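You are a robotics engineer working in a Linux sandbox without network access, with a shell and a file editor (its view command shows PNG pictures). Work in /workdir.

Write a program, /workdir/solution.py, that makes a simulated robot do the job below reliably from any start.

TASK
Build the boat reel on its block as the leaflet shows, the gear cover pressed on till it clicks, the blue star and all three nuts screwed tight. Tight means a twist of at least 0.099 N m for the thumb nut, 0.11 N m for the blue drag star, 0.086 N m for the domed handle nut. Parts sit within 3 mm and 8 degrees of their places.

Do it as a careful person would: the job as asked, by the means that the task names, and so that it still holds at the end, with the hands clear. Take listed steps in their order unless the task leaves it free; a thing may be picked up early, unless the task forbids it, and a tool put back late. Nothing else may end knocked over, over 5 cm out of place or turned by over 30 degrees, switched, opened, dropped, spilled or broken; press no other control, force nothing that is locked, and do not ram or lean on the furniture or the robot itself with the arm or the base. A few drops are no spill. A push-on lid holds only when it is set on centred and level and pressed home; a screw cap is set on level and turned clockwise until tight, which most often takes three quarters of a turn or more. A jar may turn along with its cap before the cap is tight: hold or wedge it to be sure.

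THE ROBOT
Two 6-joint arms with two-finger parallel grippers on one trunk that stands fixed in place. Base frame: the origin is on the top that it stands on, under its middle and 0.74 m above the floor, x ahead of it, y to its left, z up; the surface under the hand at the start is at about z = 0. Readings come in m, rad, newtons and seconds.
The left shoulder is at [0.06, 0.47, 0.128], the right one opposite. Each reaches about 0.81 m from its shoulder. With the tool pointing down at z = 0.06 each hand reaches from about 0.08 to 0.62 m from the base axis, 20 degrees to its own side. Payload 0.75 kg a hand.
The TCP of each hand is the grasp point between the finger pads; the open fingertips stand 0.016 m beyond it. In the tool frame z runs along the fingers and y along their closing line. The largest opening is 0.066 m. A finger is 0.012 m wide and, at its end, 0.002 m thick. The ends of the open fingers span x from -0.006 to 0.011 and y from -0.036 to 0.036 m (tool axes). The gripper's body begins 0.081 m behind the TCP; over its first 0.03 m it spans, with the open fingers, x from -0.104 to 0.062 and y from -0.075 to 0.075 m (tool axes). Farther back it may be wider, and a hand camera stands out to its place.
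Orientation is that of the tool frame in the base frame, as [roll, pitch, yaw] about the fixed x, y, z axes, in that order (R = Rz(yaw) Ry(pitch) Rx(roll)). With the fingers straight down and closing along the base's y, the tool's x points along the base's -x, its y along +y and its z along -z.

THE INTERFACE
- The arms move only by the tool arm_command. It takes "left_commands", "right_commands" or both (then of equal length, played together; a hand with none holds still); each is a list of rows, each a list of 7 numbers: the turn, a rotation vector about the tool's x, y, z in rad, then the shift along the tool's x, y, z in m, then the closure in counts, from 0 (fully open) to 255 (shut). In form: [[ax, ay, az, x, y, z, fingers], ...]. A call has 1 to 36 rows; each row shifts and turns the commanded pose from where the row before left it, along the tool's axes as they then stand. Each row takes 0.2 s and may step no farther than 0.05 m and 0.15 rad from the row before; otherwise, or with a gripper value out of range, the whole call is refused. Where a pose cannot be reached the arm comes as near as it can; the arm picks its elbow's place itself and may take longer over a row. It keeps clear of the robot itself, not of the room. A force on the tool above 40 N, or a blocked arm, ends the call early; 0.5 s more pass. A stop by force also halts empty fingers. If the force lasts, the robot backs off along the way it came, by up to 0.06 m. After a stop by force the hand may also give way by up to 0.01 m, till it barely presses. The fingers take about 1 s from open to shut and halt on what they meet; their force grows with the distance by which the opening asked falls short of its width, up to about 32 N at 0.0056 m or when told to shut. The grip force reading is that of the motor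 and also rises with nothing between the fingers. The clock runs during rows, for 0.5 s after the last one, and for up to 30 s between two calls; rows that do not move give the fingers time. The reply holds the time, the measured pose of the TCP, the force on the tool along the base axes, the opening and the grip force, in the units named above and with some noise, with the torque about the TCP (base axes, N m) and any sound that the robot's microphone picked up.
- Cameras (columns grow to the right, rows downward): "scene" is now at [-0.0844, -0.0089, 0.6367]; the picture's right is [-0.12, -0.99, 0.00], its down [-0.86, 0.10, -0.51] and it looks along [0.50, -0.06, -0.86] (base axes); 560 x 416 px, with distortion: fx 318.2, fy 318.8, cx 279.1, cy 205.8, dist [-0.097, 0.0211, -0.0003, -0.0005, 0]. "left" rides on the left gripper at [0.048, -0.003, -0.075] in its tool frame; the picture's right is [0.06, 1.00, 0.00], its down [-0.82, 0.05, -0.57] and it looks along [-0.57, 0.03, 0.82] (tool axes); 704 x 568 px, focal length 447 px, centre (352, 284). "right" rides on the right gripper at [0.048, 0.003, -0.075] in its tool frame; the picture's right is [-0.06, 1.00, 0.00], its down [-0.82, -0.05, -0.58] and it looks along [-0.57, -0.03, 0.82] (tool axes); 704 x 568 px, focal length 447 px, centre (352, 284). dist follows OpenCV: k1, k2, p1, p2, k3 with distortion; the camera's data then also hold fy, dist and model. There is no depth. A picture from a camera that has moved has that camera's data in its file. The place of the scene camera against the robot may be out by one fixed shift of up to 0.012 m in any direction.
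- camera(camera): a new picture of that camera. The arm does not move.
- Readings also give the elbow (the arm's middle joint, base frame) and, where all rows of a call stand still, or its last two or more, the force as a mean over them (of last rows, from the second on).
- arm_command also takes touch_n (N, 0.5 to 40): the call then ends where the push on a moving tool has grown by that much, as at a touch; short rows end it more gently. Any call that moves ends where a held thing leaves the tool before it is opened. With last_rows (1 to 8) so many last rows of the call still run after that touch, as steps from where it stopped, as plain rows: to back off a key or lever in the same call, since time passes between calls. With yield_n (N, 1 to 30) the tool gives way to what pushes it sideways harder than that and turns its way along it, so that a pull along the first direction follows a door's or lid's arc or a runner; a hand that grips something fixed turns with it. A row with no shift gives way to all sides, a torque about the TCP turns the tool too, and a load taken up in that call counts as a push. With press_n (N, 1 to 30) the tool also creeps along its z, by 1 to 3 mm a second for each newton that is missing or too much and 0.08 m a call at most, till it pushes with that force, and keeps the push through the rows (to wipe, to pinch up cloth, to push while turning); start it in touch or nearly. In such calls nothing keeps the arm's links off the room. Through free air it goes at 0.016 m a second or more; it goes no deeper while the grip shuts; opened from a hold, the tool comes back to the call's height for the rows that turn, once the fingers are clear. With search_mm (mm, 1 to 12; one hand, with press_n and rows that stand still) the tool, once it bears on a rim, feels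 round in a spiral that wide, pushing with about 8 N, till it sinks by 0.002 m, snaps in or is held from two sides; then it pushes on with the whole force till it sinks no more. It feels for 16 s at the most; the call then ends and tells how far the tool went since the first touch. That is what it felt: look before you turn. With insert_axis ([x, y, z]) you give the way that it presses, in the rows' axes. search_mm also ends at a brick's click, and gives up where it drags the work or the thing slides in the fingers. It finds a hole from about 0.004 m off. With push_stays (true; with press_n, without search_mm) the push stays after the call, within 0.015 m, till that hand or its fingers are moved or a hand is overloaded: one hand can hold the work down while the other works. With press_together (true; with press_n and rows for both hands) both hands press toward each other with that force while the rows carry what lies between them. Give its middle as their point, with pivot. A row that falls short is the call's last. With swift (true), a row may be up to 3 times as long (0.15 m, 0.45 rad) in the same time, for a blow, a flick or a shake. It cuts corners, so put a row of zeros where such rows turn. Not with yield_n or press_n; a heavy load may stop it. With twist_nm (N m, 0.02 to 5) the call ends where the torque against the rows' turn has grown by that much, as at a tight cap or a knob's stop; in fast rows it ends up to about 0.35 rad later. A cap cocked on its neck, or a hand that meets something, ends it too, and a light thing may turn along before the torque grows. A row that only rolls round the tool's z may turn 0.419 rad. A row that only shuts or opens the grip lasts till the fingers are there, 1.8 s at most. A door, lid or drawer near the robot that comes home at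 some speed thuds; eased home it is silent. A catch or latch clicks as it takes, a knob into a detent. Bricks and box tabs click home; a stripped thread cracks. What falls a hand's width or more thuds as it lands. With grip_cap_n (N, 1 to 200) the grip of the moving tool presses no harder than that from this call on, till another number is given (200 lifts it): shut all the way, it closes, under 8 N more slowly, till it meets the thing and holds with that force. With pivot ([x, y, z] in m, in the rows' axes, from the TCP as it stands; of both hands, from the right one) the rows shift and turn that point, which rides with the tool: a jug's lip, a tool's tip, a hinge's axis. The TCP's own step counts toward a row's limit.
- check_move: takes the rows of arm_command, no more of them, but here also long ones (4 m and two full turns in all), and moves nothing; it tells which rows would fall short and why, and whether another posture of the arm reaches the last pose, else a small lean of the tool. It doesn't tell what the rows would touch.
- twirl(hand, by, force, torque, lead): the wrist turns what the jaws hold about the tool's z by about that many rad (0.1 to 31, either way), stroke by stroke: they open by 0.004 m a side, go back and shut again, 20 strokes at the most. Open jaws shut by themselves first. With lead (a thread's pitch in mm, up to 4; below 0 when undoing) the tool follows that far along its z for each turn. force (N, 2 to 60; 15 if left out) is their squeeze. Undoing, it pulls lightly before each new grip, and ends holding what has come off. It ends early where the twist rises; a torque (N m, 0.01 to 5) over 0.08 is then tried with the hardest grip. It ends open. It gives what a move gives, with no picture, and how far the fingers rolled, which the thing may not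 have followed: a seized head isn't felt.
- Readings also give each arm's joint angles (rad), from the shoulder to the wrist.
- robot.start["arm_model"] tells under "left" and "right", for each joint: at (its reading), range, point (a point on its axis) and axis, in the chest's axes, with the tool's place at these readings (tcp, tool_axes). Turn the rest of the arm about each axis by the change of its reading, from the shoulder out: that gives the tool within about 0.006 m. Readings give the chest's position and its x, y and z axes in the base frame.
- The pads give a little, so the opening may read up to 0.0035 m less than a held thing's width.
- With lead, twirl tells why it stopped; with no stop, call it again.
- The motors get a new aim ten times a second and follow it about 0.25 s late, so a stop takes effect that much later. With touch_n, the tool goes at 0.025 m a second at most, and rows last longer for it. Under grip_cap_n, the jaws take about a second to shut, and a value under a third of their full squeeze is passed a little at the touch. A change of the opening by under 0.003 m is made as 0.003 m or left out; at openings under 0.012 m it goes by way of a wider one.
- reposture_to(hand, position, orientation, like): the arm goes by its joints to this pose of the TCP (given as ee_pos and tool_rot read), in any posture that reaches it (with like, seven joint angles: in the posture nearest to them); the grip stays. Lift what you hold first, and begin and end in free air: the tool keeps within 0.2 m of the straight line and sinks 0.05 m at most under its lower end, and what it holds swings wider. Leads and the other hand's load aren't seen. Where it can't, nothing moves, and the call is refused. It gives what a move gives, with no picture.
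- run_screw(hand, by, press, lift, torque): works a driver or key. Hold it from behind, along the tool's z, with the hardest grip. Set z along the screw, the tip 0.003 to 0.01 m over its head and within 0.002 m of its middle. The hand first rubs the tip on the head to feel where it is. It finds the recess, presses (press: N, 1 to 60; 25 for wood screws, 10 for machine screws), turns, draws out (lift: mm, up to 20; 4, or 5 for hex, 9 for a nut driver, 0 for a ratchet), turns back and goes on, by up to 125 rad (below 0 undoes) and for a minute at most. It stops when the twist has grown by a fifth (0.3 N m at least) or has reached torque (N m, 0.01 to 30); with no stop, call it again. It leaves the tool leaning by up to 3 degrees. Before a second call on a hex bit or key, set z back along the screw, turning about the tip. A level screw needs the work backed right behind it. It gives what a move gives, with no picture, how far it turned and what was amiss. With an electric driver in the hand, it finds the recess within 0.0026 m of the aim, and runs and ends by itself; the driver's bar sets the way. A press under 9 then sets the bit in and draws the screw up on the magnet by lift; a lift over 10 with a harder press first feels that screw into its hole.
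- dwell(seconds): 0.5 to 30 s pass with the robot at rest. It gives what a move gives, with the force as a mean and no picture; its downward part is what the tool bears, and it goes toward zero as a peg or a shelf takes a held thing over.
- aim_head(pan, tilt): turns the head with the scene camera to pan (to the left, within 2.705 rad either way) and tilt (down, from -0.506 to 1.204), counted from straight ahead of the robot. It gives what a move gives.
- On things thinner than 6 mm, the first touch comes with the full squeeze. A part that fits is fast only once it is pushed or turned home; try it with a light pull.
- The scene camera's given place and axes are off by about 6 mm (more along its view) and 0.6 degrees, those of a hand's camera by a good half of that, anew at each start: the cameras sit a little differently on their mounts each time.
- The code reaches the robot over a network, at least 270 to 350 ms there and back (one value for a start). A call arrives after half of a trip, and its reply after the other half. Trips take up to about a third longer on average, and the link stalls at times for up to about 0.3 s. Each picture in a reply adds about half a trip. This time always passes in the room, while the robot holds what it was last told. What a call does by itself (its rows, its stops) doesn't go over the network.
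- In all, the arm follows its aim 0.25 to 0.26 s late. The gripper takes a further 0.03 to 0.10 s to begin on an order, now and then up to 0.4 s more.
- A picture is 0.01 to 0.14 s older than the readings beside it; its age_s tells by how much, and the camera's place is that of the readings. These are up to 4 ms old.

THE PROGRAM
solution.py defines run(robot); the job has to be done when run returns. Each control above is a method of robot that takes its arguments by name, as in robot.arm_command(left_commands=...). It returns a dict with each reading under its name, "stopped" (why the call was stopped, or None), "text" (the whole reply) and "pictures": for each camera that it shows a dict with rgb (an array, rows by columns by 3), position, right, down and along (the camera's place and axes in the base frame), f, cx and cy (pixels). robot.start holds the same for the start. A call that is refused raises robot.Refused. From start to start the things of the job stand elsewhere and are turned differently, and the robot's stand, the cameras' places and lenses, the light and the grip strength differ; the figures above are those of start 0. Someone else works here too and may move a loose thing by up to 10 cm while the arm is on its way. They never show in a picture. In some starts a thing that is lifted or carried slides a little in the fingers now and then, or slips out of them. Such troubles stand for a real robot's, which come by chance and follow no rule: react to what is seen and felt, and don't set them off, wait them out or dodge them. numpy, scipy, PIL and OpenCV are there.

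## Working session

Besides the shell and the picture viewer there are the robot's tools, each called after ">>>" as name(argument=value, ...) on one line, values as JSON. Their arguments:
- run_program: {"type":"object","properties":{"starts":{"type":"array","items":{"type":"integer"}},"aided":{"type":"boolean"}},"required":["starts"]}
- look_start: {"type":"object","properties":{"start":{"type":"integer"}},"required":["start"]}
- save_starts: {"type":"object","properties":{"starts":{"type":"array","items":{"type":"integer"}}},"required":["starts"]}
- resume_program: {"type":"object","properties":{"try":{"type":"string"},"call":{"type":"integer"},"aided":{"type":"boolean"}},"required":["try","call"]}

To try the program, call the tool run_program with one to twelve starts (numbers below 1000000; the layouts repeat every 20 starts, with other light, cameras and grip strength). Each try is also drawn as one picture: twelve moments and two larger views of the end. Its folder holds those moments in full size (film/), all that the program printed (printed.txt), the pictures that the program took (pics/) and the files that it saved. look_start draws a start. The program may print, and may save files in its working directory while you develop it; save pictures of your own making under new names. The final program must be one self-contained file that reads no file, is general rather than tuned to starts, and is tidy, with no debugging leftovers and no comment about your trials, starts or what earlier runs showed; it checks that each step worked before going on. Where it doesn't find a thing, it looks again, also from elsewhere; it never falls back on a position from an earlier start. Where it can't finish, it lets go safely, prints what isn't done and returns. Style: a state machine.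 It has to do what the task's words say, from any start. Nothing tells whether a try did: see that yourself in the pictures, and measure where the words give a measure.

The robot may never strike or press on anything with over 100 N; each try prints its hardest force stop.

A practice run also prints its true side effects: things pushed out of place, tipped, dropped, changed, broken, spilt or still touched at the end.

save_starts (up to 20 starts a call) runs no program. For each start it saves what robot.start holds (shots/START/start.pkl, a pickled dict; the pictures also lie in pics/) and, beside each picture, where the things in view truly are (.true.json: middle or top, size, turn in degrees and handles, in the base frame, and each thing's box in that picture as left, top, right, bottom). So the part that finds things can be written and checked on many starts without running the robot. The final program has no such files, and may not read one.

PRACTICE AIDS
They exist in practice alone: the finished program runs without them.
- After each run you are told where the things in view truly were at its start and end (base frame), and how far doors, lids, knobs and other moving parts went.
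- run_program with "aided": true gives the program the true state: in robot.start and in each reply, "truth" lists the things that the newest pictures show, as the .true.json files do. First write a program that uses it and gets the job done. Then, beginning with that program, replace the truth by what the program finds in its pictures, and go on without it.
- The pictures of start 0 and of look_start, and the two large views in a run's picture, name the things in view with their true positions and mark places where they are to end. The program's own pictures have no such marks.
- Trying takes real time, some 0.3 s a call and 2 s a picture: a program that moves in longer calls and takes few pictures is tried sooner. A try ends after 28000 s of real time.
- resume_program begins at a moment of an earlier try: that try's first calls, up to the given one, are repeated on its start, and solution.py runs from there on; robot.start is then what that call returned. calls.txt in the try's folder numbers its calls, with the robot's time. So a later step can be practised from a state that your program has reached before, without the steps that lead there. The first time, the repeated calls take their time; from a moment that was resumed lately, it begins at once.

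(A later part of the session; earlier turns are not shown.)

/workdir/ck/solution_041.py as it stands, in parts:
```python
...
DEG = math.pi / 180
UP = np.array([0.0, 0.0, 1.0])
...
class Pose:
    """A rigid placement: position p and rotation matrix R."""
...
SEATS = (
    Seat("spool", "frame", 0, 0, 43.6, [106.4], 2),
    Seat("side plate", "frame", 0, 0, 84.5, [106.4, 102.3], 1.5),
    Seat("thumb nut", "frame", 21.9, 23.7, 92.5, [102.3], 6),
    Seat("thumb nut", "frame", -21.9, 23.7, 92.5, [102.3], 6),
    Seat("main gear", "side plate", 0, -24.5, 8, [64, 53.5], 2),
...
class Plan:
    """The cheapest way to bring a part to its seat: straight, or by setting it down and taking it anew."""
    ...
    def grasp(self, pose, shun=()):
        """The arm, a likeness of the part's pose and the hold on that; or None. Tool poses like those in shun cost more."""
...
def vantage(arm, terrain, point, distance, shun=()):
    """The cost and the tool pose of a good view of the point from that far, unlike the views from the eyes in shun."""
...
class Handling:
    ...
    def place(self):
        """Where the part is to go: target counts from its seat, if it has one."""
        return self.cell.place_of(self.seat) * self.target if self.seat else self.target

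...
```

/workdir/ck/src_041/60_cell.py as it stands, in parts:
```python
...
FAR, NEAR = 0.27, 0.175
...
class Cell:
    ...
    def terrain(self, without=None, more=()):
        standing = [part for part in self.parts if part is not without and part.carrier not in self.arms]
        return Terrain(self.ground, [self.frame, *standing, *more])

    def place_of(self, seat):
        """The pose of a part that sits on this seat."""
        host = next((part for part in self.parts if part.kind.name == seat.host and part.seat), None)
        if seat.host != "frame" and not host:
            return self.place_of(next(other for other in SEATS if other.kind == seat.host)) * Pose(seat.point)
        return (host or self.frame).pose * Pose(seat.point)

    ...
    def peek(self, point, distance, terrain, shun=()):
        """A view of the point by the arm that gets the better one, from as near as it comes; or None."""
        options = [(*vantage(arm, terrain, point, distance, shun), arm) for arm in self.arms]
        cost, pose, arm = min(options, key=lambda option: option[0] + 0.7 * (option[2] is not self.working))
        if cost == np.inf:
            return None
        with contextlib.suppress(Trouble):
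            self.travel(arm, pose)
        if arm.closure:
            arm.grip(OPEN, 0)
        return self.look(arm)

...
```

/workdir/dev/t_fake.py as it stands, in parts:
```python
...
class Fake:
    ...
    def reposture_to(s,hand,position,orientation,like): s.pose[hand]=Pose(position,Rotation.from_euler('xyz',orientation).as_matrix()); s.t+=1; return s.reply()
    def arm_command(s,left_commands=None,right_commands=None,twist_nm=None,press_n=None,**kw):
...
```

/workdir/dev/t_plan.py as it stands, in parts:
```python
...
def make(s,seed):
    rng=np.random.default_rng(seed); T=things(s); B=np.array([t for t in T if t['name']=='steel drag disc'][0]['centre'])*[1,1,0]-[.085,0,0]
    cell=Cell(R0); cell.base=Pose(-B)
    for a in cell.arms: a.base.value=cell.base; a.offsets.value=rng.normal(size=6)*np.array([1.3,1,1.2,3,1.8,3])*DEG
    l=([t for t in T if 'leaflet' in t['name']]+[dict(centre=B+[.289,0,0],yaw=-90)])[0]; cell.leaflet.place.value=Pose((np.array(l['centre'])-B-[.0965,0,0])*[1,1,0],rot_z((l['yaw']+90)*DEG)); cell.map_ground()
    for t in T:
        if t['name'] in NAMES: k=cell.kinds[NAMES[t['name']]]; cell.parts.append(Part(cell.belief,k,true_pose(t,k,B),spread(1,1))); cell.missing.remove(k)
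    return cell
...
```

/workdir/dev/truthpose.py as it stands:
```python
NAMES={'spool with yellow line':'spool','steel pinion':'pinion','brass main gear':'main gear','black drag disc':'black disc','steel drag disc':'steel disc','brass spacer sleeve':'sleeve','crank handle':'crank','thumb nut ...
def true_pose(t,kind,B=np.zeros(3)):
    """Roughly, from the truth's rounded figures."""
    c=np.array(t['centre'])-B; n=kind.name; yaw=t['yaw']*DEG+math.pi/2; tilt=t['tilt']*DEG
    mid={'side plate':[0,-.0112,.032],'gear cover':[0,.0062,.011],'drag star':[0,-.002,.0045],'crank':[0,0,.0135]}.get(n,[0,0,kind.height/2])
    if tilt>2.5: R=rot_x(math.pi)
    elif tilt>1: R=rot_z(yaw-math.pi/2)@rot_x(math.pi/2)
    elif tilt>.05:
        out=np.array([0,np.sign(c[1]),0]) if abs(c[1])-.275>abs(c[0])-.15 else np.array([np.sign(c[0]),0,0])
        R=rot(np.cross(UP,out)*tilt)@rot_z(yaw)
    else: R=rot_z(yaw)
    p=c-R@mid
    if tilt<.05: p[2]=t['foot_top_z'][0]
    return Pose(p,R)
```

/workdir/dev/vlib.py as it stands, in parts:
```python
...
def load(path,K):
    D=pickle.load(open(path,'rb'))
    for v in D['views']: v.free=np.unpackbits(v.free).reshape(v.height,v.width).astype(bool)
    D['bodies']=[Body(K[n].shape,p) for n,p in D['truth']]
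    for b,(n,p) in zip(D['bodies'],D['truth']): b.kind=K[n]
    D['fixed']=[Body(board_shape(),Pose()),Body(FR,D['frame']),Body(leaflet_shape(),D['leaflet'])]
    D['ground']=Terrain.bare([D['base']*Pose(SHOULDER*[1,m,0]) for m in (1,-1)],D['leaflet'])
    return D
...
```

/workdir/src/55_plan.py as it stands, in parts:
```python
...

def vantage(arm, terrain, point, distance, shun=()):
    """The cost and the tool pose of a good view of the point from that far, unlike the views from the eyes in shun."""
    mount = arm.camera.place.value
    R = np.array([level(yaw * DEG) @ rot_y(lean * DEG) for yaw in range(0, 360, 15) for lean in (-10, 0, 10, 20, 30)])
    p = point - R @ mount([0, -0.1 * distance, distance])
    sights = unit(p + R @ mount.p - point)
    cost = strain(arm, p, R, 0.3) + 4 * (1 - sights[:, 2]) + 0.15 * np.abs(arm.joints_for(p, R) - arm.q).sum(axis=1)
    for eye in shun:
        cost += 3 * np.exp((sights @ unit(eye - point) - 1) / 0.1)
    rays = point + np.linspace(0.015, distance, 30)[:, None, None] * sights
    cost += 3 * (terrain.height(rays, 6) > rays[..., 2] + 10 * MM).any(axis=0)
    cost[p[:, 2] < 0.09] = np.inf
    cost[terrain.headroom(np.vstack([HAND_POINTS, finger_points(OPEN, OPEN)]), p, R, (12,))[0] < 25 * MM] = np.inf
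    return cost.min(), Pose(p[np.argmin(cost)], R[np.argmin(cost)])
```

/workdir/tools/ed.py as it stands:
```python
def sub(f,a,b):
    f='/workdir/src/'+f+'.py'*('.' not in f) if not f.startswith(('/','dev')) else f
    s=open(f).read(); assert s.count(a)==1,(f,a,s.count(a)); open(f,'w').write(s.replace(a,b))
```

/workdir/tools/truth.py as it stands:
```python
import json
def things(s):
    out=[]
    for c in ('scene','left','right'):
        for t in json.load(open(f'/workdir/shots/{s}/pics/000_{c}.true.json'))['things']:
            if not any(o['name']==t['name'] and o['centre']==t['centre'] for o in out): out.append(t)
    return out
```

```bash
cd /workdir; for s in 104 123 128 103 108 124; do echo == $s; grep -v "^    look" runs/043_start$s/log.txt | grep "follow" | cut -c1-200; done
```

```text
== 104
  note t=143 look 14: follow domed nut@[-148.  -25.   20.] t0 w0.78 e7.0 | sleeve@[-149.  -25.   22.] t0 w0.45 e-0.1 | 
  note t=161 look 15: follow sleeve@[-145.  151.   22.] t0 w0.88 e14.0 | sleeve@[-141.  150.   20.] t90 w0.43 e-0.5 | 
  note t=169 look 16: follow pinion@[122. 100.  20.] t0 w0.85 e5.1 | pinion@[127. 101.  20.] t90 w0.57 e1.3 | 
  note t=196 look 19: follow thumb nut@[184.  40.   8.] t180 w0.74 e11.8 | thumb nut@[184.  40.   8.] t0 w0.78 e10.2 | 
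  note t=204 look 20: follow thumb nut@[186.  41.  23.] t179 w0.69 e5.5 | thumb nut@[185.  40.  19.] t1 w0.50 e0.9 | 
  note t=225 look 21: follow gear cover@[ -69. -284.   21.] t24 w0.91 e51.5 | thumb nut@[ -66. -277.   21.] t90 w0.42 e-1.2 | 
  note t=233 look 22: follow [ -79. -170.   21.]
  note t=248 look 23: follow spool@[-178.  233.   19.] t1 w0.92 e32.9 | spool@[-177.  234.   29.] t66 w0.25 e-18.0 | 
== 123
  note t=155 look 14: follow sleeve@[-71.  85.  22.] t0 w0.79 e11.0 | domed nut@[-67.  83.  21.] t90 w0.40 e-1.0 | 
  note t=164 look 15: follow pinion@[60. 49. 21.] t0 w0.81 e5.5 | pinion@[61. 50. 20.] t90 w0.55 e1.2 | 
  note t=181 look 16: follow domed nut@[-146.  -77.   20.] t0 w0.73 e5.1 | domed nut@[-148.  -75.   21.] t90 w0.39 e-1.0 | 
  note t=188 look 17: follow thumb nut@[-168. -122.    8.] t0 w0.91 e16.3 | thumb nut@[-168. -122.    8.] t179 w0.46 e0.3 | 
  note t=197 look 18: follow [ -84. -190.   21.]
  note t=216 look 20: follow spool@[-98. 335.  20.] t0 w0.86 e20.9 | gear cover@[-93. 328.  22.] t30 w0.34 e-9.2 | 
  note t=222 look 21: follow thumb nut@[-120.  303.    7.] t0 w0.76 e7.3 | thumb nut@[-120.  303.    7.] t180 w0.70 e7.1 | 
  note t=255 look 25: follow gear cover@[  24. -303.   17.] t15 w0.89 e36.7 | thumb nut@[  30. -295.    7.] t90 w0.45 e0.0 | 
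== 128
  note t=146 look 14: follow domed nut@[   8. -166.   20.] t0 w0.75 e5.1 | domed nut@[   8. -163.   21.] t90 w0.55 e1.6 | 
  note t=154 look 15: follow sleeve@[-126. -245.   22.] t0 w0.84 e14.7 | sleeve@[-127. -244.   20.] t90 w0.44 e-0.4 | 
  note t=154 look 15: follow [-208. -166.   14.]
  note t=162 look 16: follow spool@[-196. -173.   19.] t1 w0.75 e17.7 | spool@[-195. -177.   26.] t65 w0.18 e-19.9 | 
  note t=183 look 17: follow pinion@[ 15. 100.  20.] t0 w0.69 e4.0 | pinion@[ 20. 102.  20.] t90 w0.55 e1.1 | 
  note t=190 look 18: follow thumb nut@[125.  53.  21.] t0 w0.82 e9.4 | thumb nut@[124.  53.  22.] t179 w0.52 e2.1 | 
  note t=197 look 19: follow gear cover@[ 134. -181.   25.] t1 w0.88 e25.6 | thumb nut@[ 132. -158.   21.] t91 w0.46 e0.3 | 
  note t=223 look 21: follow thumb nut@[  94. -112.   21.] t90 w0.28 e-3.5 | thumb nut@[  94. -113.   21.] t90 w0.25 e-5.1 | 
  note t=235 look 23: follow [ 145. -145.   21.]
  note t=253 look 25: follow thumb nut@[-180.  223.    7.] t0 w0.80 e8.1 | thumb nut@[-180.  223.    7.] t179 w0.59 e4.0 | 
== 103
  note t=126 look 14: follow pinion@[59. 50. 20.] t0 w0.78 e4.6 | pinion@[63. 48. 20.] t90 w0.51 e0.7 | 
  note t=149 look 15: follow sleeve@[-71.  85.  22.] t0 w0.75 e10.1 | domed nut@[-74.  83.  21.] t90 w0.49 e0.7 | 
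  note t=167 look 16: follow domed nut@[-146.  -77.   20.] t0 w0.76 e5.8 | domed nut@[-147.  -74.   21.] t90 w0.47 e0.4 | 
  note t=174 look 17: follow thumb nut@[-168. -121.    8.] t0 w0.92 e15.4 | thumb nut@[-168. -121.    7.] t90 w0.48 e0.7 | 
  note t=182 look 18: follow [   8. -309.   14.]
  note t=190 look 19: follow gear cover@[  22. -303.   18.] t14 w0.92 e55.0 | thumb nut@[   4. -299.    7.] t90 w0.36 e-2.6 | 
  note t=200 look 20: follow [  45. -281.   14.]
  note t=214 look 22: follow [  -4. -277.   14.]
  note t=247 look 25: follow spool@[-100.  334.   20.] t1 w0.91 e31.6 | 
  note t=266 look 28: follow thumb nut@[-120.  303.    8.] t179 w0.74 e11.6 | thumb nut@[-120.  303.    7.] t0 w0.63 e5.9 | 
== 108
  note t=142 look 14: follow domed nut@[   8. -166.   20.] t0 w0.74 e5.0 | domed nut@[   8. -162.   21.] t90 w0.57 e1.9 | 
  note t=150 look 15: follow sleeve@[-126. -245.   22.] t0 w0.83 e14.2 | sleeve@[-126. -245.   20.] t90 w0.38 e-2.0 | 
  note t=159 look 16: follow spool@[-195. -173.   20.] t1 w0.91 e29.3 | thumb nut@[-195. -186.    7.] t89 w0.31 e-4.1 | 
  note t=176 look 17: follow pinion@[ 16. 100.  20.] t0 w0.80 e5.6 | thumb nut@[ 15. 100.  21.] t179 w0.47 e0.8 | 
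  note t=183 look 18: follow thumb nut@[126.  52.  21.] t0 w0.84 e9.8 | thumb nut@[126.  52.  22.] t180 w0.59 e4.1 | 
  note t=190 look 19: follow gear cover@[ 136. -181.   25.] t1 w0.94 e28.5 | thumb nut@[ 157. -161.   21.] t90 w0.46 e0.1 | 
  note t=214 look 23: follow thumb nut@[-180.  223.    7.] t180 w0.77 e12.4 | thumb nut@[-180.  223.    7.] t1 w0.76 e9.0 | 
== 124
  note t=142 look 13: follow domed nut@[-149.  -26.   20.] t0 w0.75 e7.2 | sleeve@[-149.  -26.   22.] t0 w0.52 e2.1 | 
  note t=161 look 14: follow sleeve@[-145.  149.   22.] t0 w0.86 e11.3 | sleeve@[-143.  149.   20.] t90 w0.40 e-1.4 | 
  note t=169 look 15: follow pinion@[122. 102.  20.] t0 w0.82 e5.8 | pinion@[125. 104.  20.] t90 w0.50 e0.6 | 
  note t=184 look 17: follow thumb nut@[183.  42.   8.] t179 w0.78 e9.6 | thumb nut@[183.  42.   8.] t1 w0.66 e4.9 | 
  note t=199 look 18: follow gear cover@[ -69. -284.   21.] t24 w0.92 e52.3 | thumb nut@[ -66. -277.   21.] t90 w0.45 e-0.1 | 
  note t=214 look 20: follow thumb nut@[ -32. -280.   21.] t90 w0.29 e-5.0 | thumb nut@[ -32. -278.   21.] t1 w0.30 e-5.3 | 
  note t=231 look 22: follow [ -25. -276.   14.]
  note t=246 look 23: follow spool@[-178.  232.   20.] t1 w0.92 e32.8 | spool@[-171.  230.   32.] t128 w0.32 e-7.2 | 
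  note t=254 look 24: follow thumb nut@[-30. 321.   7.] t0 w0.90 e14.0 | thumb nut@[-29. 322.   8.] t180 w0.58 e5.1 | 
```

```bash
cd /workdir; cat tools/mont.py; python tools/mont.py runs/043_start48 15 26 4
```

```text
"""Montage of pictures of a try between two call numbers."""
import sys,glob,cv2,numpy as np
d,a,b=sys.argv[1],int(sys.argv[2]),int(sys.argv[3]); W=int(sys.argv[4]) if len(sys.argv)>4 else 5
num=lambda p:int(p.split('/')[-1].split('_')[0])
ps=[p for p in sorted(glob.glob(f'runs/{d}/pics/*.png'),key=num) if a<=num(p)<=b]; tiles=[]; w=1900//W
for p in ps:
    im=cv2.resize(cv2.imread(p),(w,w*568//704),interpolation=cv2.INTER_AREA); cv2.putText(im,p.split('/')[-1][:-4],(5,22),0,0.7,(0,255,255),2); tiles.append(im)
while len(tiles)%W: tiles.append(tiles[0]*0)
cv2.imwrite('pics/m.png',np.vstack([np.hstack(tiles[i:i+W]) for i in range(0,len(tiles),W)]))Traceback (most recent call last):
  File "/workdir/tools/mont.py", line 9, in <module>
    cv2.imwrite('pics/m.png',np.vstack([np.hstack(tiles[i:i+W]) for i in range(0,len(tiles),W)]))
                             ~~~~~~~~~^^^^^^^^^^^^^^^^^^^^^^^^^^^^^^^^^^^^^^^^^^^^^^^^^^^^^^^^^^
    return _nx.concatenate(arrs, 0, dtype=dtype, casting=casting)
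           ~~~~~~~~~~~~~~~^^^^^^^^^^^^^^^^^^^^^^^^^^^^^^^^^^^^^^^
ValueError: need at least one array to concatenate
```

```bash
cd /workdir; sed -n 1,140p src/50_arm.py; ls runs/043_start48 | head -5; python - <<'EOF'
import cv2,numpy as np
ims=[cv2.resize(cv2.imread(f'runs/043_start48/L{n:03d}.jpg'),(470,380)) for n in (15,16,17,21,22,23,35,36,60,61,75,76)]
cv2.imwrite('pics/m.png',np.vstack([np.hstack(ims[i:i+4]) for i in range(0,12,4)]))
EOF
```

```text
# ---------------------------------------------------------------- the arms

SHOULDER = np.array([0.06, -0.47, 0.128])
UPPER_ARM, FOREARM, HAND = np.array([0.05955, 0.0, 0.3]), 0.3, 0.1997
JOINTS_LOW = np.array([-1.2, -1.7, 0.45, -1.7, 0.25, -3.0])
JOINTS_HIGH = np.array([1.322, 1.19, 2.9, 1.7, 2.16, 3.0])
DOWN = np.diag([-1.0, 1.0, -1.0])
OPEN = 0.066
TIP = 0.016


def level(yaw):
    """The tool pointing down, turned about the vertical."""
    return rot_z(yaw) @ DOWN


def forward(mirror, q):
    """The tool's pose in the base frame, and the joints' twists. mirror is 1 on the right, -1 on the left."""
    p, R, twists = SHOULDER * [1, mirror, 1], np.eye(3), []
    links = (None, UPPER_ARM, FOREARM * UP, None, None, HAND * UP)
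    for angle, link, rolls in zip(q, links, (True, False, False, True, False, True)):
        axis = mirror * R[:, 2] if rolls else R[:, 1]
        twists.append(np.r_[np.cross(p, axis), axis])
        R = R @ (rot_z(mirror * angle) if rolls else rot_y(angle))
        p = p if link is None else p + R @ link
    return Pose(p, R), np.array(twists).T


def inverse(mirror, p, R):
    """The joint angles for any number of tool poses. Beyond the reach, the elbow comes out straight."""
    wrist = p - R[..., 2] * HAND - SHOULDER * [1, mirror, 1]
    upper, kink = np.linalg.norm(UPPER_ARM), math.atan2(UPPER_ARM[0], UPPER_ARM[2])
    waist = np.arctan2(wrist[..., 1], wrist[..., 0])
    bend = np.arccos(np.clip((np.sum(wrist ** 2, axis=-1) - upper ** 2 - FOREARM ** 2) / (2 * upper * FOREARM), -1, 1))
    pitch = (np.arctan2(np.hypot(wrist[..., 0], wrist[..., 1]), wrist[..., 2])
             - np.arctan2(FOREARM * np.sin(bend), upper + FOREARM * np.cos(bend)))
    c, s, cp, sp = np.cos(waist), np.sin(waist), np.cos(pitch + bend), np.sin(pitch + bend)
    rest = np.stack([np.stack([c * cp, s * cp, -sp], -1), np.stack([-s, c, 0 * c], -1),
                     np.stack([c * sp, s * sp, cp], -1)], -2) @ R
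    return np.stack([mirror * waist, pitch - kink, bend + kink, mirror * np.arctan2(rest[..., 1, 2], rest[..., 0, 2]),
                     np.arccos(np.clip(rest[..., 2, 2], -1, 1)),
                     mirror * np.arctan2(rest[..., 2, 1], -rest[..., 2, 0])], -1)


def finger_shape(gap):
    """The edges of both fingers that the hand's camera sees, in the tool frame."""
    shape = Shape()
    for side in (1, -1):
        near, far = np.array([7.5, side * gap * 500, 16]), np.array([-2.55, side * gap * 500, 16])
        outer = near + [0, side * 1.56, 0]
        back, inward = np.array([0.199, side * 0.447, -1]), np.array([-0.358, side * 0.1, -1])
        shape.segment(near - [1, 0, 0], far + [1, 0, 0], [0, -side, 0], DARK, 8)
        shape.segment(near + [0, side * 0.4, 0], outer - [0, side * 0.4, 0], [1, 0, 0.3], DARK, 2)
        shape.segment(outer + back, outer + 28 * back, [1, side, 0], DARK, 16)
        shape.segment(far + inward, far + 45 * inward, [-1, -side, 0], DARK, 20)
    return shape


class Placed(Body):
    """A camera or a thing whose pose is estimated, on the table or riding on an arm's tool."""

    def __init__(self, belief, shape, pose, sigma, carrier=None):
        self.belief, self.shape, self.carrier = belief, shape, carrier
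        self.place = Unknown(belief, pose, sigma)

    @property
    def pose(self):
        return self.carrier.pose * self.place.value if self.carrier else self.place.value

    def twists(self):
        """How it moves with each of the estimated errors."""
        rows = self.carrier.twists() if self.carrier else np.zeros((6, len(self.belief.cov)))
        rows[:, self.place.slot] = twists_about(self.pose.p, self.carrier.pose.R if self.carrier else np.eye(3))
        return rows

    def hand_to(self, carrier):
        """Let it ride on another carrier (None: the table), where it is now."""
        pose, motion = self.pose, self.twists()
        self.carrier, self.place.value = carrier, carrier.pose.inv() * pose if carrier else pose
        frame = twists_about(pose.p, carrier.pose.R if carrier else np.eye(3))
        self.belief.redefine(self.place, np.linalg.solve(frame, motion - carrier.twists() if carrier else motion))


class Arm:
    """One arm: where its tool truly is on the board, and how to move it in spite of friction."""

    WOBBLE = np.array([0.4 * MM] * 3 + [0.1 * DEG] * 3)

    def __init__(self, robot, side, belief):
        self.robot, self.side, self.belief = robot, side, belief
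        self.mirror = 1 if side == "right" else -1
        self.base = Unknown(belief, Pose(), [10 * MM, 10 * MM, 1.5 * MM, 0.2 * DEG, 0.2 * DEG, 1 * DEG])
        self.offsets = Unknown(belief, np.zeros(6), np.array([2, 1.5, 2, 6, 3, 5]) * DEG)
        self.backlash = Unknown(belief, np.zeros(6), np.array([0.1, 0.05, 0.05, 0.15, 0.1, 0.15]) * DEG)
        self.sag = Unknown(belief, np.zeros(2), [1 * DEG] * 2)
        self.wobble = Unknown(belief, np.zeros(6), self.WOBBLE)
        self.play, self.bias, self.friction = np.zeros(6), np.zeros(6), np.full(6, 0.003)
        self.aim, self.stopped, self.reply = self._read_pose(robot.start), None, robot.start
        self.q, self.gap, self.closure, self.clicked = inverse(self.mirror, self.aim.p, self.aim.R), OPEN, 0, False
        self.given_mount = self.aim.inv() * View(robot.start["pictures"][side]).pose
        self.camera = Placed(belief, None, self.given_mount, [3.5 * MM, 2 * MM, 4.5 * MM] + [0.4 * DEG] * 3, self)
        self.fingers = Placed(belief, finger_shape(OPEN), Pose(), [0.1 * MM] * 3 + [0.05 * DEG] * 3, self)
        self._update()
        tool_shift = np.linalg.inv(twists_about(self.pose.p, np.eye(3)))[:3] @ self.twists()
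        tool_shift[:, self.base.slot] = 0
        belief.observe(tool_shift, np.zeros(3), [8 * MM] * 3)

    def _read_pose(self, reply):
        return Pose(reply[self.side + "_ee_pos"], Rotation.from_euler("xyz", reply[self.side + "_tool_rot"]).as_matrix())

    @staticmethod
    def _levers(q):
        """How hard gravity bends the shoulder and the elbow, from the middle of the work area on."""
        fore = np.sin(q[..., 1] + q[..., 2])
        return np.stack([0.55 * (np.sin(q[..., 1] + 0.2) - 0.5) + 0.45 * (fore - 1), fore - 1], -1)

    def _errors(self, q):
        errors = self.offsets.value + self.backlash.value * self.play + 0 * q
        errors[..., 1:3] += self.sag.value * self._levers(q)
        return errors

    def _update(self):
        """Work out the true pose anew if the readings or the estimates have changed."""
        key = np.r_[self.q + self._errors(self.q), self.base.value.p, self.wobble.value].tobytes()
        if key != getattr(self, "_key", None):
            tool, self._joint_twists = forward(self.mirror, self.q + self._errors(self.q))
            self._key, self._pose = key, (self.base.value * tool).nudged(self.wobble.value)

    @property
    def pose(self):
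        self._update()
        return self._pose

    @property
    def shoulder(self):
        return self.base.value(SHOULDER * [1, self.mirror, 1])

    def pose_at(self, q):
        """Where the tool truly would be at these joint readings."""
        return (self.base.value * forward(self.mirror, q + self._errors(q))[0]).nudged(self.wobble.value)
L001.jpg
L002.jpg
L003.jpg
L004.jpg
L005.jpg
```

View /workdir/pics/m.png

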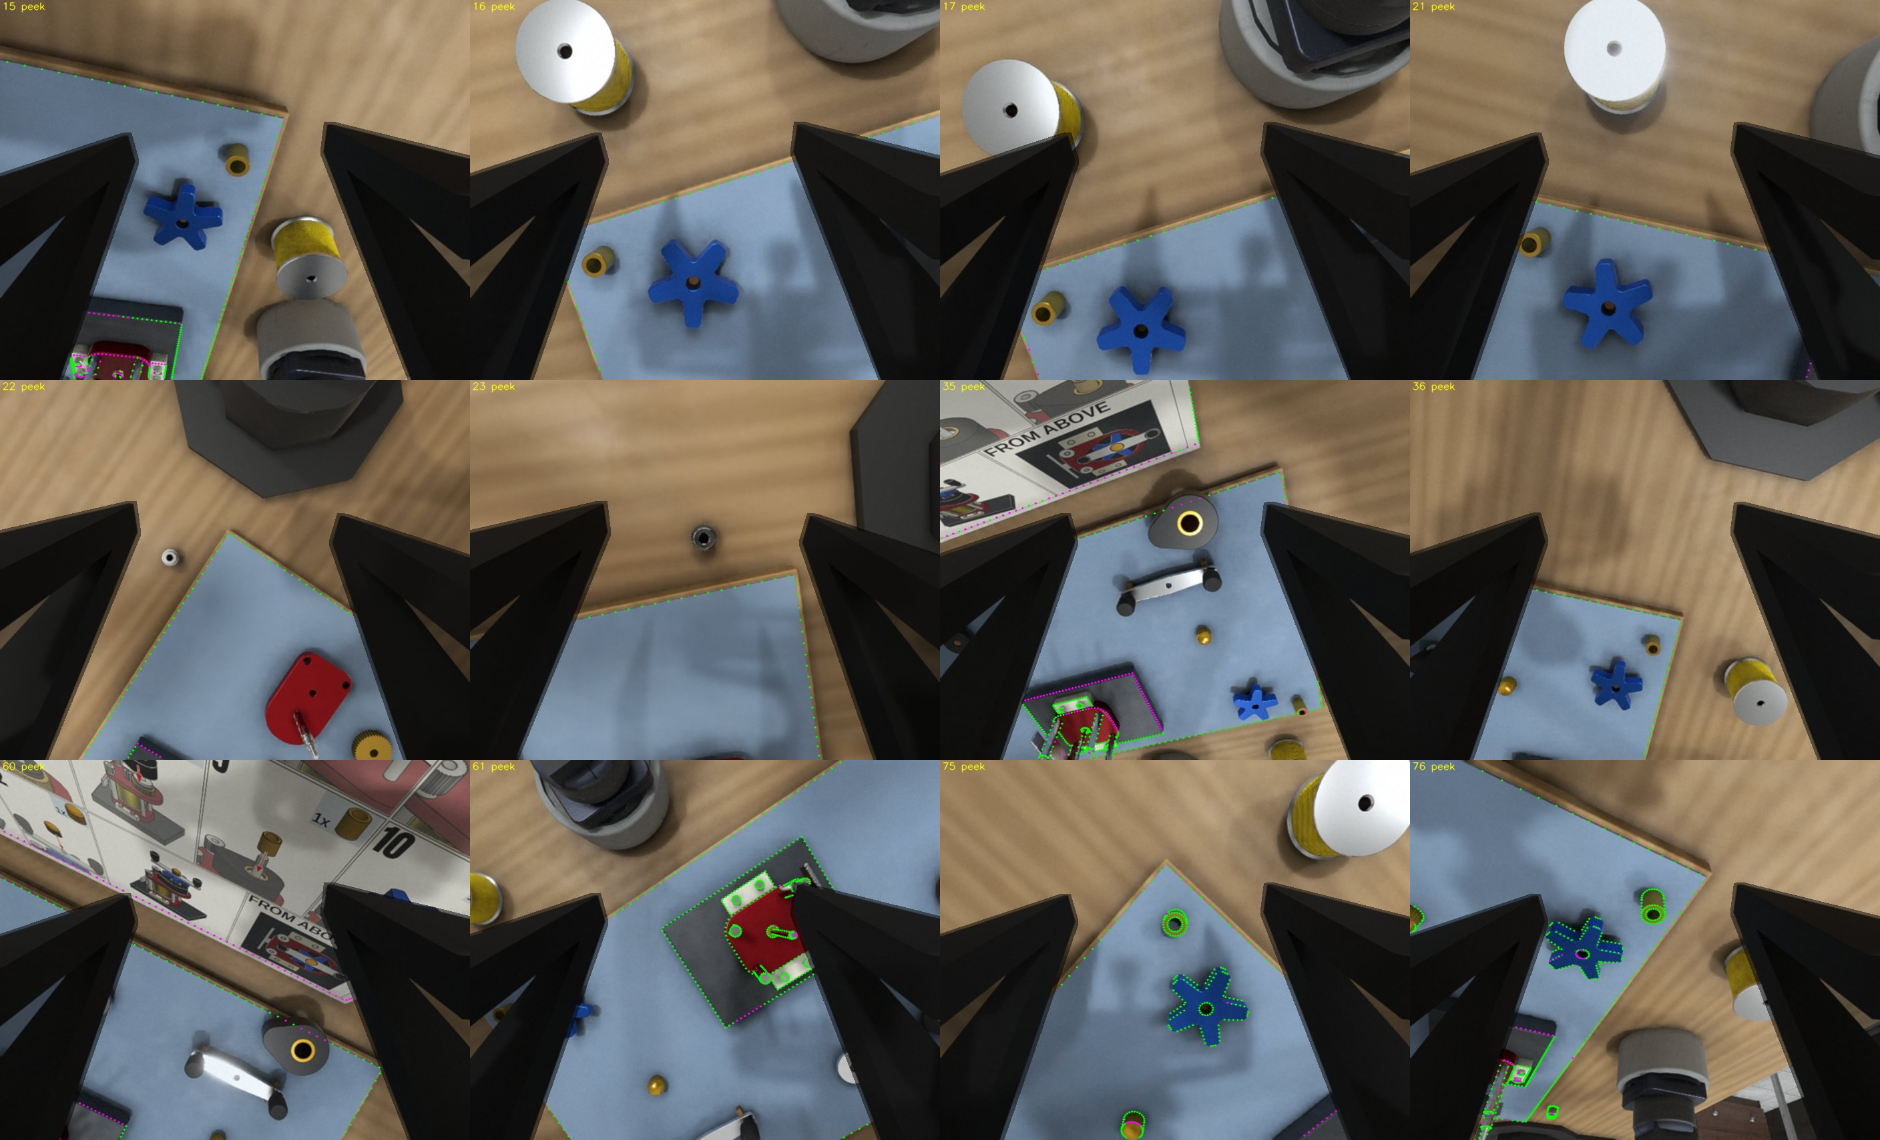

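```bash
cd /workdir; cat dev/t_moved.py; cat dev/t_plan.py; python - <<'EOF'
import pickle
s=pickle.load(open('shots/0/start.pkl','rb'))
for j in s['arm_model']['right']['joints'] if isinstance(s['arm_model']['right'],dict) and 'joints' in s['arm_model']['right'] else [s['arm_model']['right']]: print(j)
EOF
```

```text
"""How often is there no way to take a part that has been moved by 5 to 10 cm?"""
import sys; sys.path.insert(0,'/workdir/dev')
from t_plan import *
def cases(layouts,seed,per=3):
    for s in layouts:
        rng=np.random.default_rng(1000*seed+s); cell=make(s,s+seed)
        for seat in SEATS:
            part=([p for p in cell.parts if p.kind.name==seat.kind and not p.seat]+[None])[0]
            if not part: continue
            if not part.kind.stand:
                terrain=cell.terrain(part); p0=part.pose; n=0
                for _ in range(60):
                    R=p0.R if p0.tilt<5*DEG or p0.tilt>60*DEG else rot_z(p0.yaw)
                    R=rot_z(rng.uniform(-.3,.3))@R
                    c=p0(part.kind.middle)+rot_z(rng.uniform(0,7))[0]*rng.uniform(.05,.1)
                    pts=(part.shape.skin-part.kind.middle)@R.T+c
                    h=terrain.height(pts,6)
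                    if h.max()>BOARD_TOP+1e-4 or h.max()-terrain.height(pts).min()>1e-3: continue
                    c[2]+=h.max()-pts[:,2].min()
                    yield s,cell,terrain,part,seat,Pose(c-R@part.kind.middle,R),cell.base.inv()(c)
                    n+=1
                    if n==per: break
            part.place.value=cell.place_of(seat); part.seat=seat
if __name__=='__main__':
    N=F=0; t0=time.time()
    for s,cell,terrain,part,seat,pose,c in cases(eval(sys.argv[1]),int(sys.argv[2])):
        plan=Plan(cell.arms,terrain,part.kind,seat,cell.place_of(seat)); g=plan.grasp(pose); N+=1
        if not g or not plan.straight: F+=not g; print(s,part.kind.name,(c*1e3).round(),'tilt %.0f yaw %.0f'%(pose.tilt/DEG,pose.yaw/DEG),'cost %.1f'%plan.cost,g and "w %.0f bank %.0f lean %.0f"%(g[2].width*1e3,math.asin((g[1]*g[2]).R[2,1])/DEG,math.acos(-(g[1]*g[2]).R[2,2])/DEG),flush=True)
    print(F,'of',N,time.time()-t0)
import sys,time; sys.path.insert(0,'/workdir/dev'); sys.path.insert(0,'/workdir/tools')
from lib import *; import lib
from truth import things
exec(open('/workdir/dev/truthpose.py').read())
class R0: start=pickle.load(open('/workdir/shots/0/start.pkl','rb'))
def make(s,seed):
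    rng=np.random.default_rng(seed); T=things(s); B=np.array([t for t in T if t['name']=='steel drag disc'][0]['centre'])*[1,1,0]-[.085,0,0]
    cell=Cell(R0); cell.base=Pose(-B)
    for a in cell.arms: a.base.value=cell.base; a.offsets.value=rng.normal(size=6)*np.array([1.3,1,1.2,3,1.8,3])*DEG
    l=([t for t in T if 'leaflet' in t['name']]+[dict(centre=B+[.289,0,0],yaw=-90)])[0]; cell.leaflet.place.value=Pose((np.array(l['centre'])-B-[.0965,0,0])*[1,1,0],rot_z((l['yaw']+90)*DEG)); cell.map_ground()
    for t in T:
        if t['name'] in NAMES: k=cell.kinds[NAMES[t['name']]]; cell.parts.append(Part(cell.belief,k,true_pose(t,k,B),spread(1,1))); cell.missing.remove(k)
    return cell
def trial(s,seed):
    job=Job(R0); job.cell=cell=make(s,seed); out=[]; txt=''
    while job.todo:
        seat=job.todo[0]
        try: job.choose()
        except Trouble as e:
            out.append('!! %s %s'%(e,[(p.pose.p*1e3).round() for p in job.loose(seat)])); part=(job.loose(seat)+[None])[0]
            if not part: job.todo.pop(0); continue
            part.place.value=cell.place_of(seat); job.mounted(part); continue
        arm,like,hold=job.grasp; part=job.hand.part; d=job.plan.destination(arm,hold); lean=lambda P:round(math.acos(-(P*hold).R[2,2])/DEG)
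        dest=cell.place_of(d[0])*d[1] if d[0] else d[1]
        txt+=' %s%d>%d[%.0f]'%(arm.side[0],lean(like),lean(dest),job.plan.cost); part.place.value=dest
        if not job.plan.straight: out.append('EARLY '+part.kind.name+txt); txt=''; continue
        if d[0]:
            if part.kind.torque: c,R=upright(arm,dest(.01*UP),np.array([0,0,.011])); txt+=' u%.0f'%(math.acos(-R[2,2])/DEG)
            out+=[seat.kind.split()[0][:5]+txt]*bool(txt.count('>')!=1 or job.plan.cost>6 or part.kind.torque and lean(dest)>3); txt=''; job.mounted(part)
    print(s,' | '.join(out),flush=True)
if __name__=='__main__':
    t0=time.time()
    for s in eval(sys.argv[1]): trial(s,s+int(sys.argv[2]))
    print(time.time()-t0)
{'at': [0.89204, 0.2344, 0.0, 1.11893, 0.00035, 1.80223, 0.88593], 'range': [[-3.05433, 3.05433], [-1.81514, 1.22173], [0.0, 0.0], [0.03491, 3.10669], [-3.05433, 3.05433], [-1.8326, 2.19911], [-3.05433, 3.05433]], 'point': [[0.06, -0.47, -0.048], [0.06, -0.47, 0.0], [0.06, -0.47, 0.0], [0.1401, -0.3707, 0.278], [0.2627, -0.2187, 0.3212], [0.324, -0.1427, 0.3428], [0.3231, -0.1438, 0.238]], 'axis': [[0.0, 0.0, 1.0], [-0.7784, 0.6278, 0.0], [0.0, 0.0, 0.0], [-0.7784, 0.6278, 0.0], [0.613, 0.76, 0.2159], [-0.7784, 0.6277, 0.0004], [-0.009, -0.0106, -0.9999]], 'slides': [False, False, False, False, False, False, False], 'tcp': [0.3223, -0.1448, 0.143], 'tool_axes': [[-1.0, -0.0053, 0.0083], [-0.0054, 0.9999, -0.0105], [-0.0082, -0.0105, -0.9999]]}
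```

```bash
cd /workdir; grep -rn "1\.322\|1\.32" --include=*.py dev tools ck/src_032 | head; grep -rln "check_move" dev runs/*/printed.txt 2>/dev/null | head; cat > solution.py <<'EOF'
import numpy as np
from scipy.spatial.transform import Rotation as Rot
def run(robot):
    s=robot.start
    p=np.array(s['right_ee_pos']); R=Rot.from_euler('xyz',s['right_tool_rot']).as_matrix()
    for goal in ([0.14,-0.17,0.2],[0.10,-0.17,0.2],[0.06,-0.17,0.2],[0.006,-0.168,0.2],[0.006,-0.168,0.05],[-0.03,-0.22,0.1]):
        d=R.T@(np.array(goal)-p)
        r=robot.check_move(right_commands=[[0,0,0,*d,0]])
        print(goal,r['text'])
    try:
        r=robot.reposture_to(hand='right',position=[0.02,-0.19,0.2],orientation=[3.1416,0,-2.0])
        print(r['text'])
        r=robot.arm_command(right_commands=[[0,0,0,0,0,0.01,0]]*5)
        print(r['text'])
    except robot.Refused as e: print('refused',e)
EOF
```

```text
ck/src_032/50_arm.py:6:JOINTS_HIGH = np.array([1.322, 1.19, 2.9, 1.7, 2.16, 3.0])
```

>>> run_program(starts=[0], aided=true)

```text
start 0: the program ran to its end; ended at 2 s after 7 calls; force stops 0; side effects: none; picture: runs/044_start0/film.png
truly, at the start (base frame, m): spool with yellow line middle [0.159, 0.206, 0.034], turned 8.0 degrees; side plate middle [0.29, 0.128, 0.053], turned -90.0 degrees; steel pinion middle [0.379, -0.131, 0.021], turned 68.0 degrees; brass main gear middle [0.38, 0.12, 0.019], turned -90.0 degrees; black drag disc middle [0.375, 0.035, 0.023], turned -90.0 degrees; steel drag disc middle [0.375, -0.05, 0.023], turned -90.0 degrees; brass spacer sleeve middle [0.324, -0.324, 0.022], turned -74.0 degrees; crank handle middle [0.37, -0.2, 0.034], turned -90.0 degrees; thumb nut middle [0.305, 0.257, 0.008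], turned -80.0 degrees; thumb nut middle [0.265, 0.275, 0.008], turned -56.0 degrees; black gear cover middle [0.267, -0.337, 0.021], turned -90.0 degrees; blue drag star middle [0.19, -0.246, 0.026], turned -90.0 degrees; domed handle nut middle [0.1, -0.223, 0.007], turned -4.0 degrees; boat reel frame middle [0.23, -0.058, 0.061], turned -90.0 degrees; boat reel board middle [0.29, -0.05, 0.013], turned -90.0 degrees; boat reel leaflet middle [0.56, -0.033, 0.133], turned -88.0 degrees
truly, at the end (base frame, m): spool with yellow line middle [0.159, 0.206, 0.034], turned 8.0 degrees; side plate middle [0.29, 0.128, 0.053], turned -90.0 degrees; steel pinion middle [0.379, -0.131, 0.021], turned 68.0 degrees; brass main gear middle [0.38, 0.12, 0.019], turned -90.0 degrees; black drag disc middle [0.375, 0.035, 0.023], turned -90.0 degrees; steel drag disc middle [0.375, -0.05, 0.023], turned -90.0 degrees; brass spacer sleeve middle [0.324, -0.324, 0.022], turned -74.0 degrees; crank handle middle [0.37, -0.2, 0.034], turned -90.0 degrees; thumb nut middle [0.305, 0.257, 0.008], turned -80.0 degrees; thumb nut middle [0.265, 0.275, 0.008], turned -56.0 degrees; black gear cover middle [0.267, -0.337, 0.021], turned -90.0 degrees; blue drag star middle [0.19, -0.246, 0.026], turned -90.0 degrees; domed handle nut middle [0.1, -0.223, 0.007], turned -4.0 degrees; boat reel frame middle [0.23, -0.058, 0.061], turned -90.0 degrees; boat reel board middle [0.29, -0.05, 0.013], turned -90.0 degrees; boat reel leaflet middle [0.56, -0.033, 0.133], turned -88.0 degrees
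[0.14, -0.17, 0.2] every row is in reach
[0.1, -0.17, 0.2] right hand would fall short: row 1 (row 1: the arm would meet the robot's body; short by 0.034 m and 0.0 rad; no clear posture reaches the last pose from here; it does with the tool turned by [0.0, 0.262, 0.0] rad about the base axes)
[0.06, -0.17, 0.2] right hand would fall short: row 1 (row 1: the arm would meet the robot's body; short by 0.075 m and 0.0 rad; no clear posture reaches the last pose from here; it does with the tool turned by [0.0, 0.524, 0.0] rad about the base axes)
[0.006, -0.168, 0.2] right hand would fall short: row 1 (row 1: the arm would meet the robot's body; short by 0.131 m and 0.0 rad; no clear posture reaches the last pose from here)
[0.006, -0.168, 0.05] right hand would fall short: row 1 (row 1: the arm would meet the robot's body; short by 0.156 m and 0.0 rad; no clear posture reaches the last pose from here)
[-0.03, -0.22, 0.1] right hand would fall short: row 1 (row 1: the arm would meet the robot's body; short by 0.178 m and 0.0 rad; no clear posture reaches the last pose from here)
refused it found no way there; nothing moved
```

```bash
cd /workdir; cp ck/solution_041.py solution.py; cat > /tmp/e2.py <<'EOF'
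import sys; sys.path.insert(0,'/workdir/tools')
from ed import sub
sub('60_cell.py','''        options = [(*vantage(arm, terrain, point, distance, shun), arm) for arm in self.arms]
        cost, pose, arm = min(options, key=lambda option: option[0] + 0.7 * (option[2] is not self.working))
        if cost == np.inf:
            return None
''','''        for away in np.arange(distance, FAR + 0.06, 0.03):
            options = [(*vantage(arm, terrain, point, away, shun), arm) for arm in self.arms]
            cost, pose, arm = min(options, key=lambda option: option[0] + 0.7 * (option[2] is not self.working))
            if cost < np.inf:
                break
        else:
            return None
''')
sub('60_cell.py','by the arm that gets the better one, from as near as it comes; or None."""','by the arm that gets the better one, from that distance or as near as it comes; or None."""')
EOF
python /tmp/e2.py; cat > /tmp/t1.py <<'EOF'
import sys; sys.path.insert(0,'/workdir/dev')
from t_plan import *
cell=make(8,1)
part=[p for p in cell.parts if p.kind.name=='spool'][0]; seat=SEATS[0]
for xy in ([0.006,-0.168],[0.0,-0.2],[-0.03,-0.15],[0.02,-0.12]):
    part.place.value=Pose(cell.base(np.r_[xy,0]))
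    plan=Plan(cell.arms,cell.terrain(part),part.kind,seat,cell.place_of(seat)); g=plan.grasp(part.pose)
    print(xy,plan.cost,g and (g[0].side,math.acos(-(g[1]*g[2]).R[2,2])/DEG),[ (round(d,3),round(vantage(cell.arms[1],cell.terrain(part),part.pose.p+.014*UP,d)[0],1)) for d in np.arange(NEAR,FAR+.06,.03)])
EOF
python /tmp/t1.py
```

```text
[0.006, -0.168] 3.179639576761258 ('right', 43.0) [(0.175, inf), (0.205, inf), (0.235, inf), (0.265, 1.7), (0.295, 1.6), (0.325, 1.6)]
[0.0, -0.2] 3.0160537017903257 ('right', 40.00000000000001) [(0.175, inf), (0.205, inf), (0.235, inf), (0.265, 1.7), (0.295, 1.7), (0.325, 1.6)]
[-0.03, -0.15] inf None [(0.175, inf), (0.205, inf), (0.235, inf), (0.265, inf), (0.295, inf), (0.325, 1.7)]
[0.02, -0.12] 3.1147009988820065 ('right', 40.00000000000001) [(0.175, inf), (0.205, inf), (0.235, inf), (0.265, 1.7), (0.295, 1.6), (0.325, 1.5)]
```

```bash
cd /workdir; cat > /tmp/t2.py <<'EOF'
import sys; sys.path.insert(0,'/workdir/dev')
from t_plan import *
import inspect
src=open('/workdir/src/55_plan.py').read(); src=src[src.index('def vantage'):]
cell=make(8,1)
part=[p for p in cell.parts if p.kind.name=='spool'][0]; seat=SEATS[0]
for leans in ('(-10, 0, 10, 20, 30)','(-10, 0, 10, 20, 30, 40, 50)','(-40,-30,-20,-10, 0, 10, 20, 30)'):
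  ns=dict(lib.__dict__); exec(src.replace('(-10, 0, 10, 20, 30)',leans),ns); print(leans)
  for xy in ([0.006,-0.168],[0.0,-0.2],[-0.03,-0.15],[0.02,-0.12],[0.05,-0.1],[0.03,-0.17]):
    part.place.value=Pose(cell.base(np.r_[xy,0]))
    print(xy,[ (round(d,3),round(ns['vantage'](cell.arms[1],cell.terrain(part),part.pose.p+.014*UP,d)[0],1)) for d in np.arange(NEAR,FAR+.06,.03)])
EOF
python /tmp/t2.py
```

```text
(-10, 0, 10, 20, 30)
[0.006, -0.168] [(0.175, inf), (0.205, inf), (0.235, inf), (0.265, 1.7), (0.295, 1.6), (0.325, 1.6)]
[0.0, -0.2] [(0.175, inf), (0.205, inf), (0.235, inf), (0.265, 1.7), (0.295, 1.7), (0.325, 1.6)]
[-0.03, -0.15] [(0.175, inf), (0.205, inf), (0.235, inf), (0.265, inf), (0.295, inf), (0.325, 1.7)]
[0.02, -0.12] [(0.175, inf), (0.205, inf), (0.235, inf), (0.265, 1.7), (0.295, 1.6), (0.325, 1.5)]
[0.05, -0.1] [(0.175, inf), (0.205, 0.9), (0.235, 0.8), (0.265, 0.8), (0.295, 0.8), (0.325, 0.7)]
[0.03, -0.17] [(0.175, inf), (0.205, inf), (0.235, 1.7), (0.265, 1.6), (0.295, 0.9), (0.325, 0.8)]
(-10, 0, 10, 20, 30, 40, 50)
[0.006, -0.168] [(0.175, 0.5), (0.205, 0.5), (0.235, 0.5), (0.265, 0.5), (0.295, 0.4), (0.325, 0.3)]
[0.0, -0.2] [(0.175, 0.5), (0.205, 0.5), (0.235, 0.5), (0.265, 0.4), (0.295, 0.4), (0.325, 0.4)]
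[-0.03, -0.15] [(0.175, 0.8), (0.205, 0.7), (0.235, 0.6), (0.265, 0.5), (0.295, 0.5), (0.325, 0.5)]
[0.02, -0.12] [(0.175, 0.5), (0.205, 0.4), (0.235, 0.4), (0.265, 0.4), (0.295, 0.3), (0.325, 0.3)]
[0.05, -0.1] [(0.175, 0.4), (0.205, 0.3), (0.235, 0.3), (0.265, 0.3), (0.295, 0.3), (0.325, 0.3)]
[0.03, -0.17] [(0.175, 0.4), (0.205, 0.4), (0.235, 0.4), (0.265, 0.3), (0.295, 0.3), (0.325, 0.3)]
(-40,-30,-20,-10, 0, 10, 20, 30)
[0.006, -0.168] [(0.175, inf), (0.205, 2.2), (0.235, 2.2), (0.265, 1.7), (0.295, 1.6), (0.325, 1.6)]
[0.0, -0.2] [(0.175, inf), (0.205, 2.3), (0.235, 2.2), (0.265, 1.7), (0.295, 1.7), (0.325, 1.6)]
[-0.03, -0.15] [(0.175, inf), (0.205, inf), (0.235, 2.4), (0.265, 2.2), (0.295, 2.1), (0.325, 1.7)]
[0.02, -0.12] [(0.175, inf), (0.205, 2.2), (0.235, 2.1), (0.265, 1.7), (0.295, 1.6), (0.325, 1.5)]
[0.05, -0.1] [(0.175, inf), (0.205, 0.9), (0.235, 0.8), (0.265, 0.8), (0.295, 0.8), (0.325, 0.7)]
[0.03, -0.17] [(0.175, inf), (0.205, 2.2), (0.235, 1.7), (0.265, 1.6), (0.295, 0.9), (0.325, 0.8)]
```

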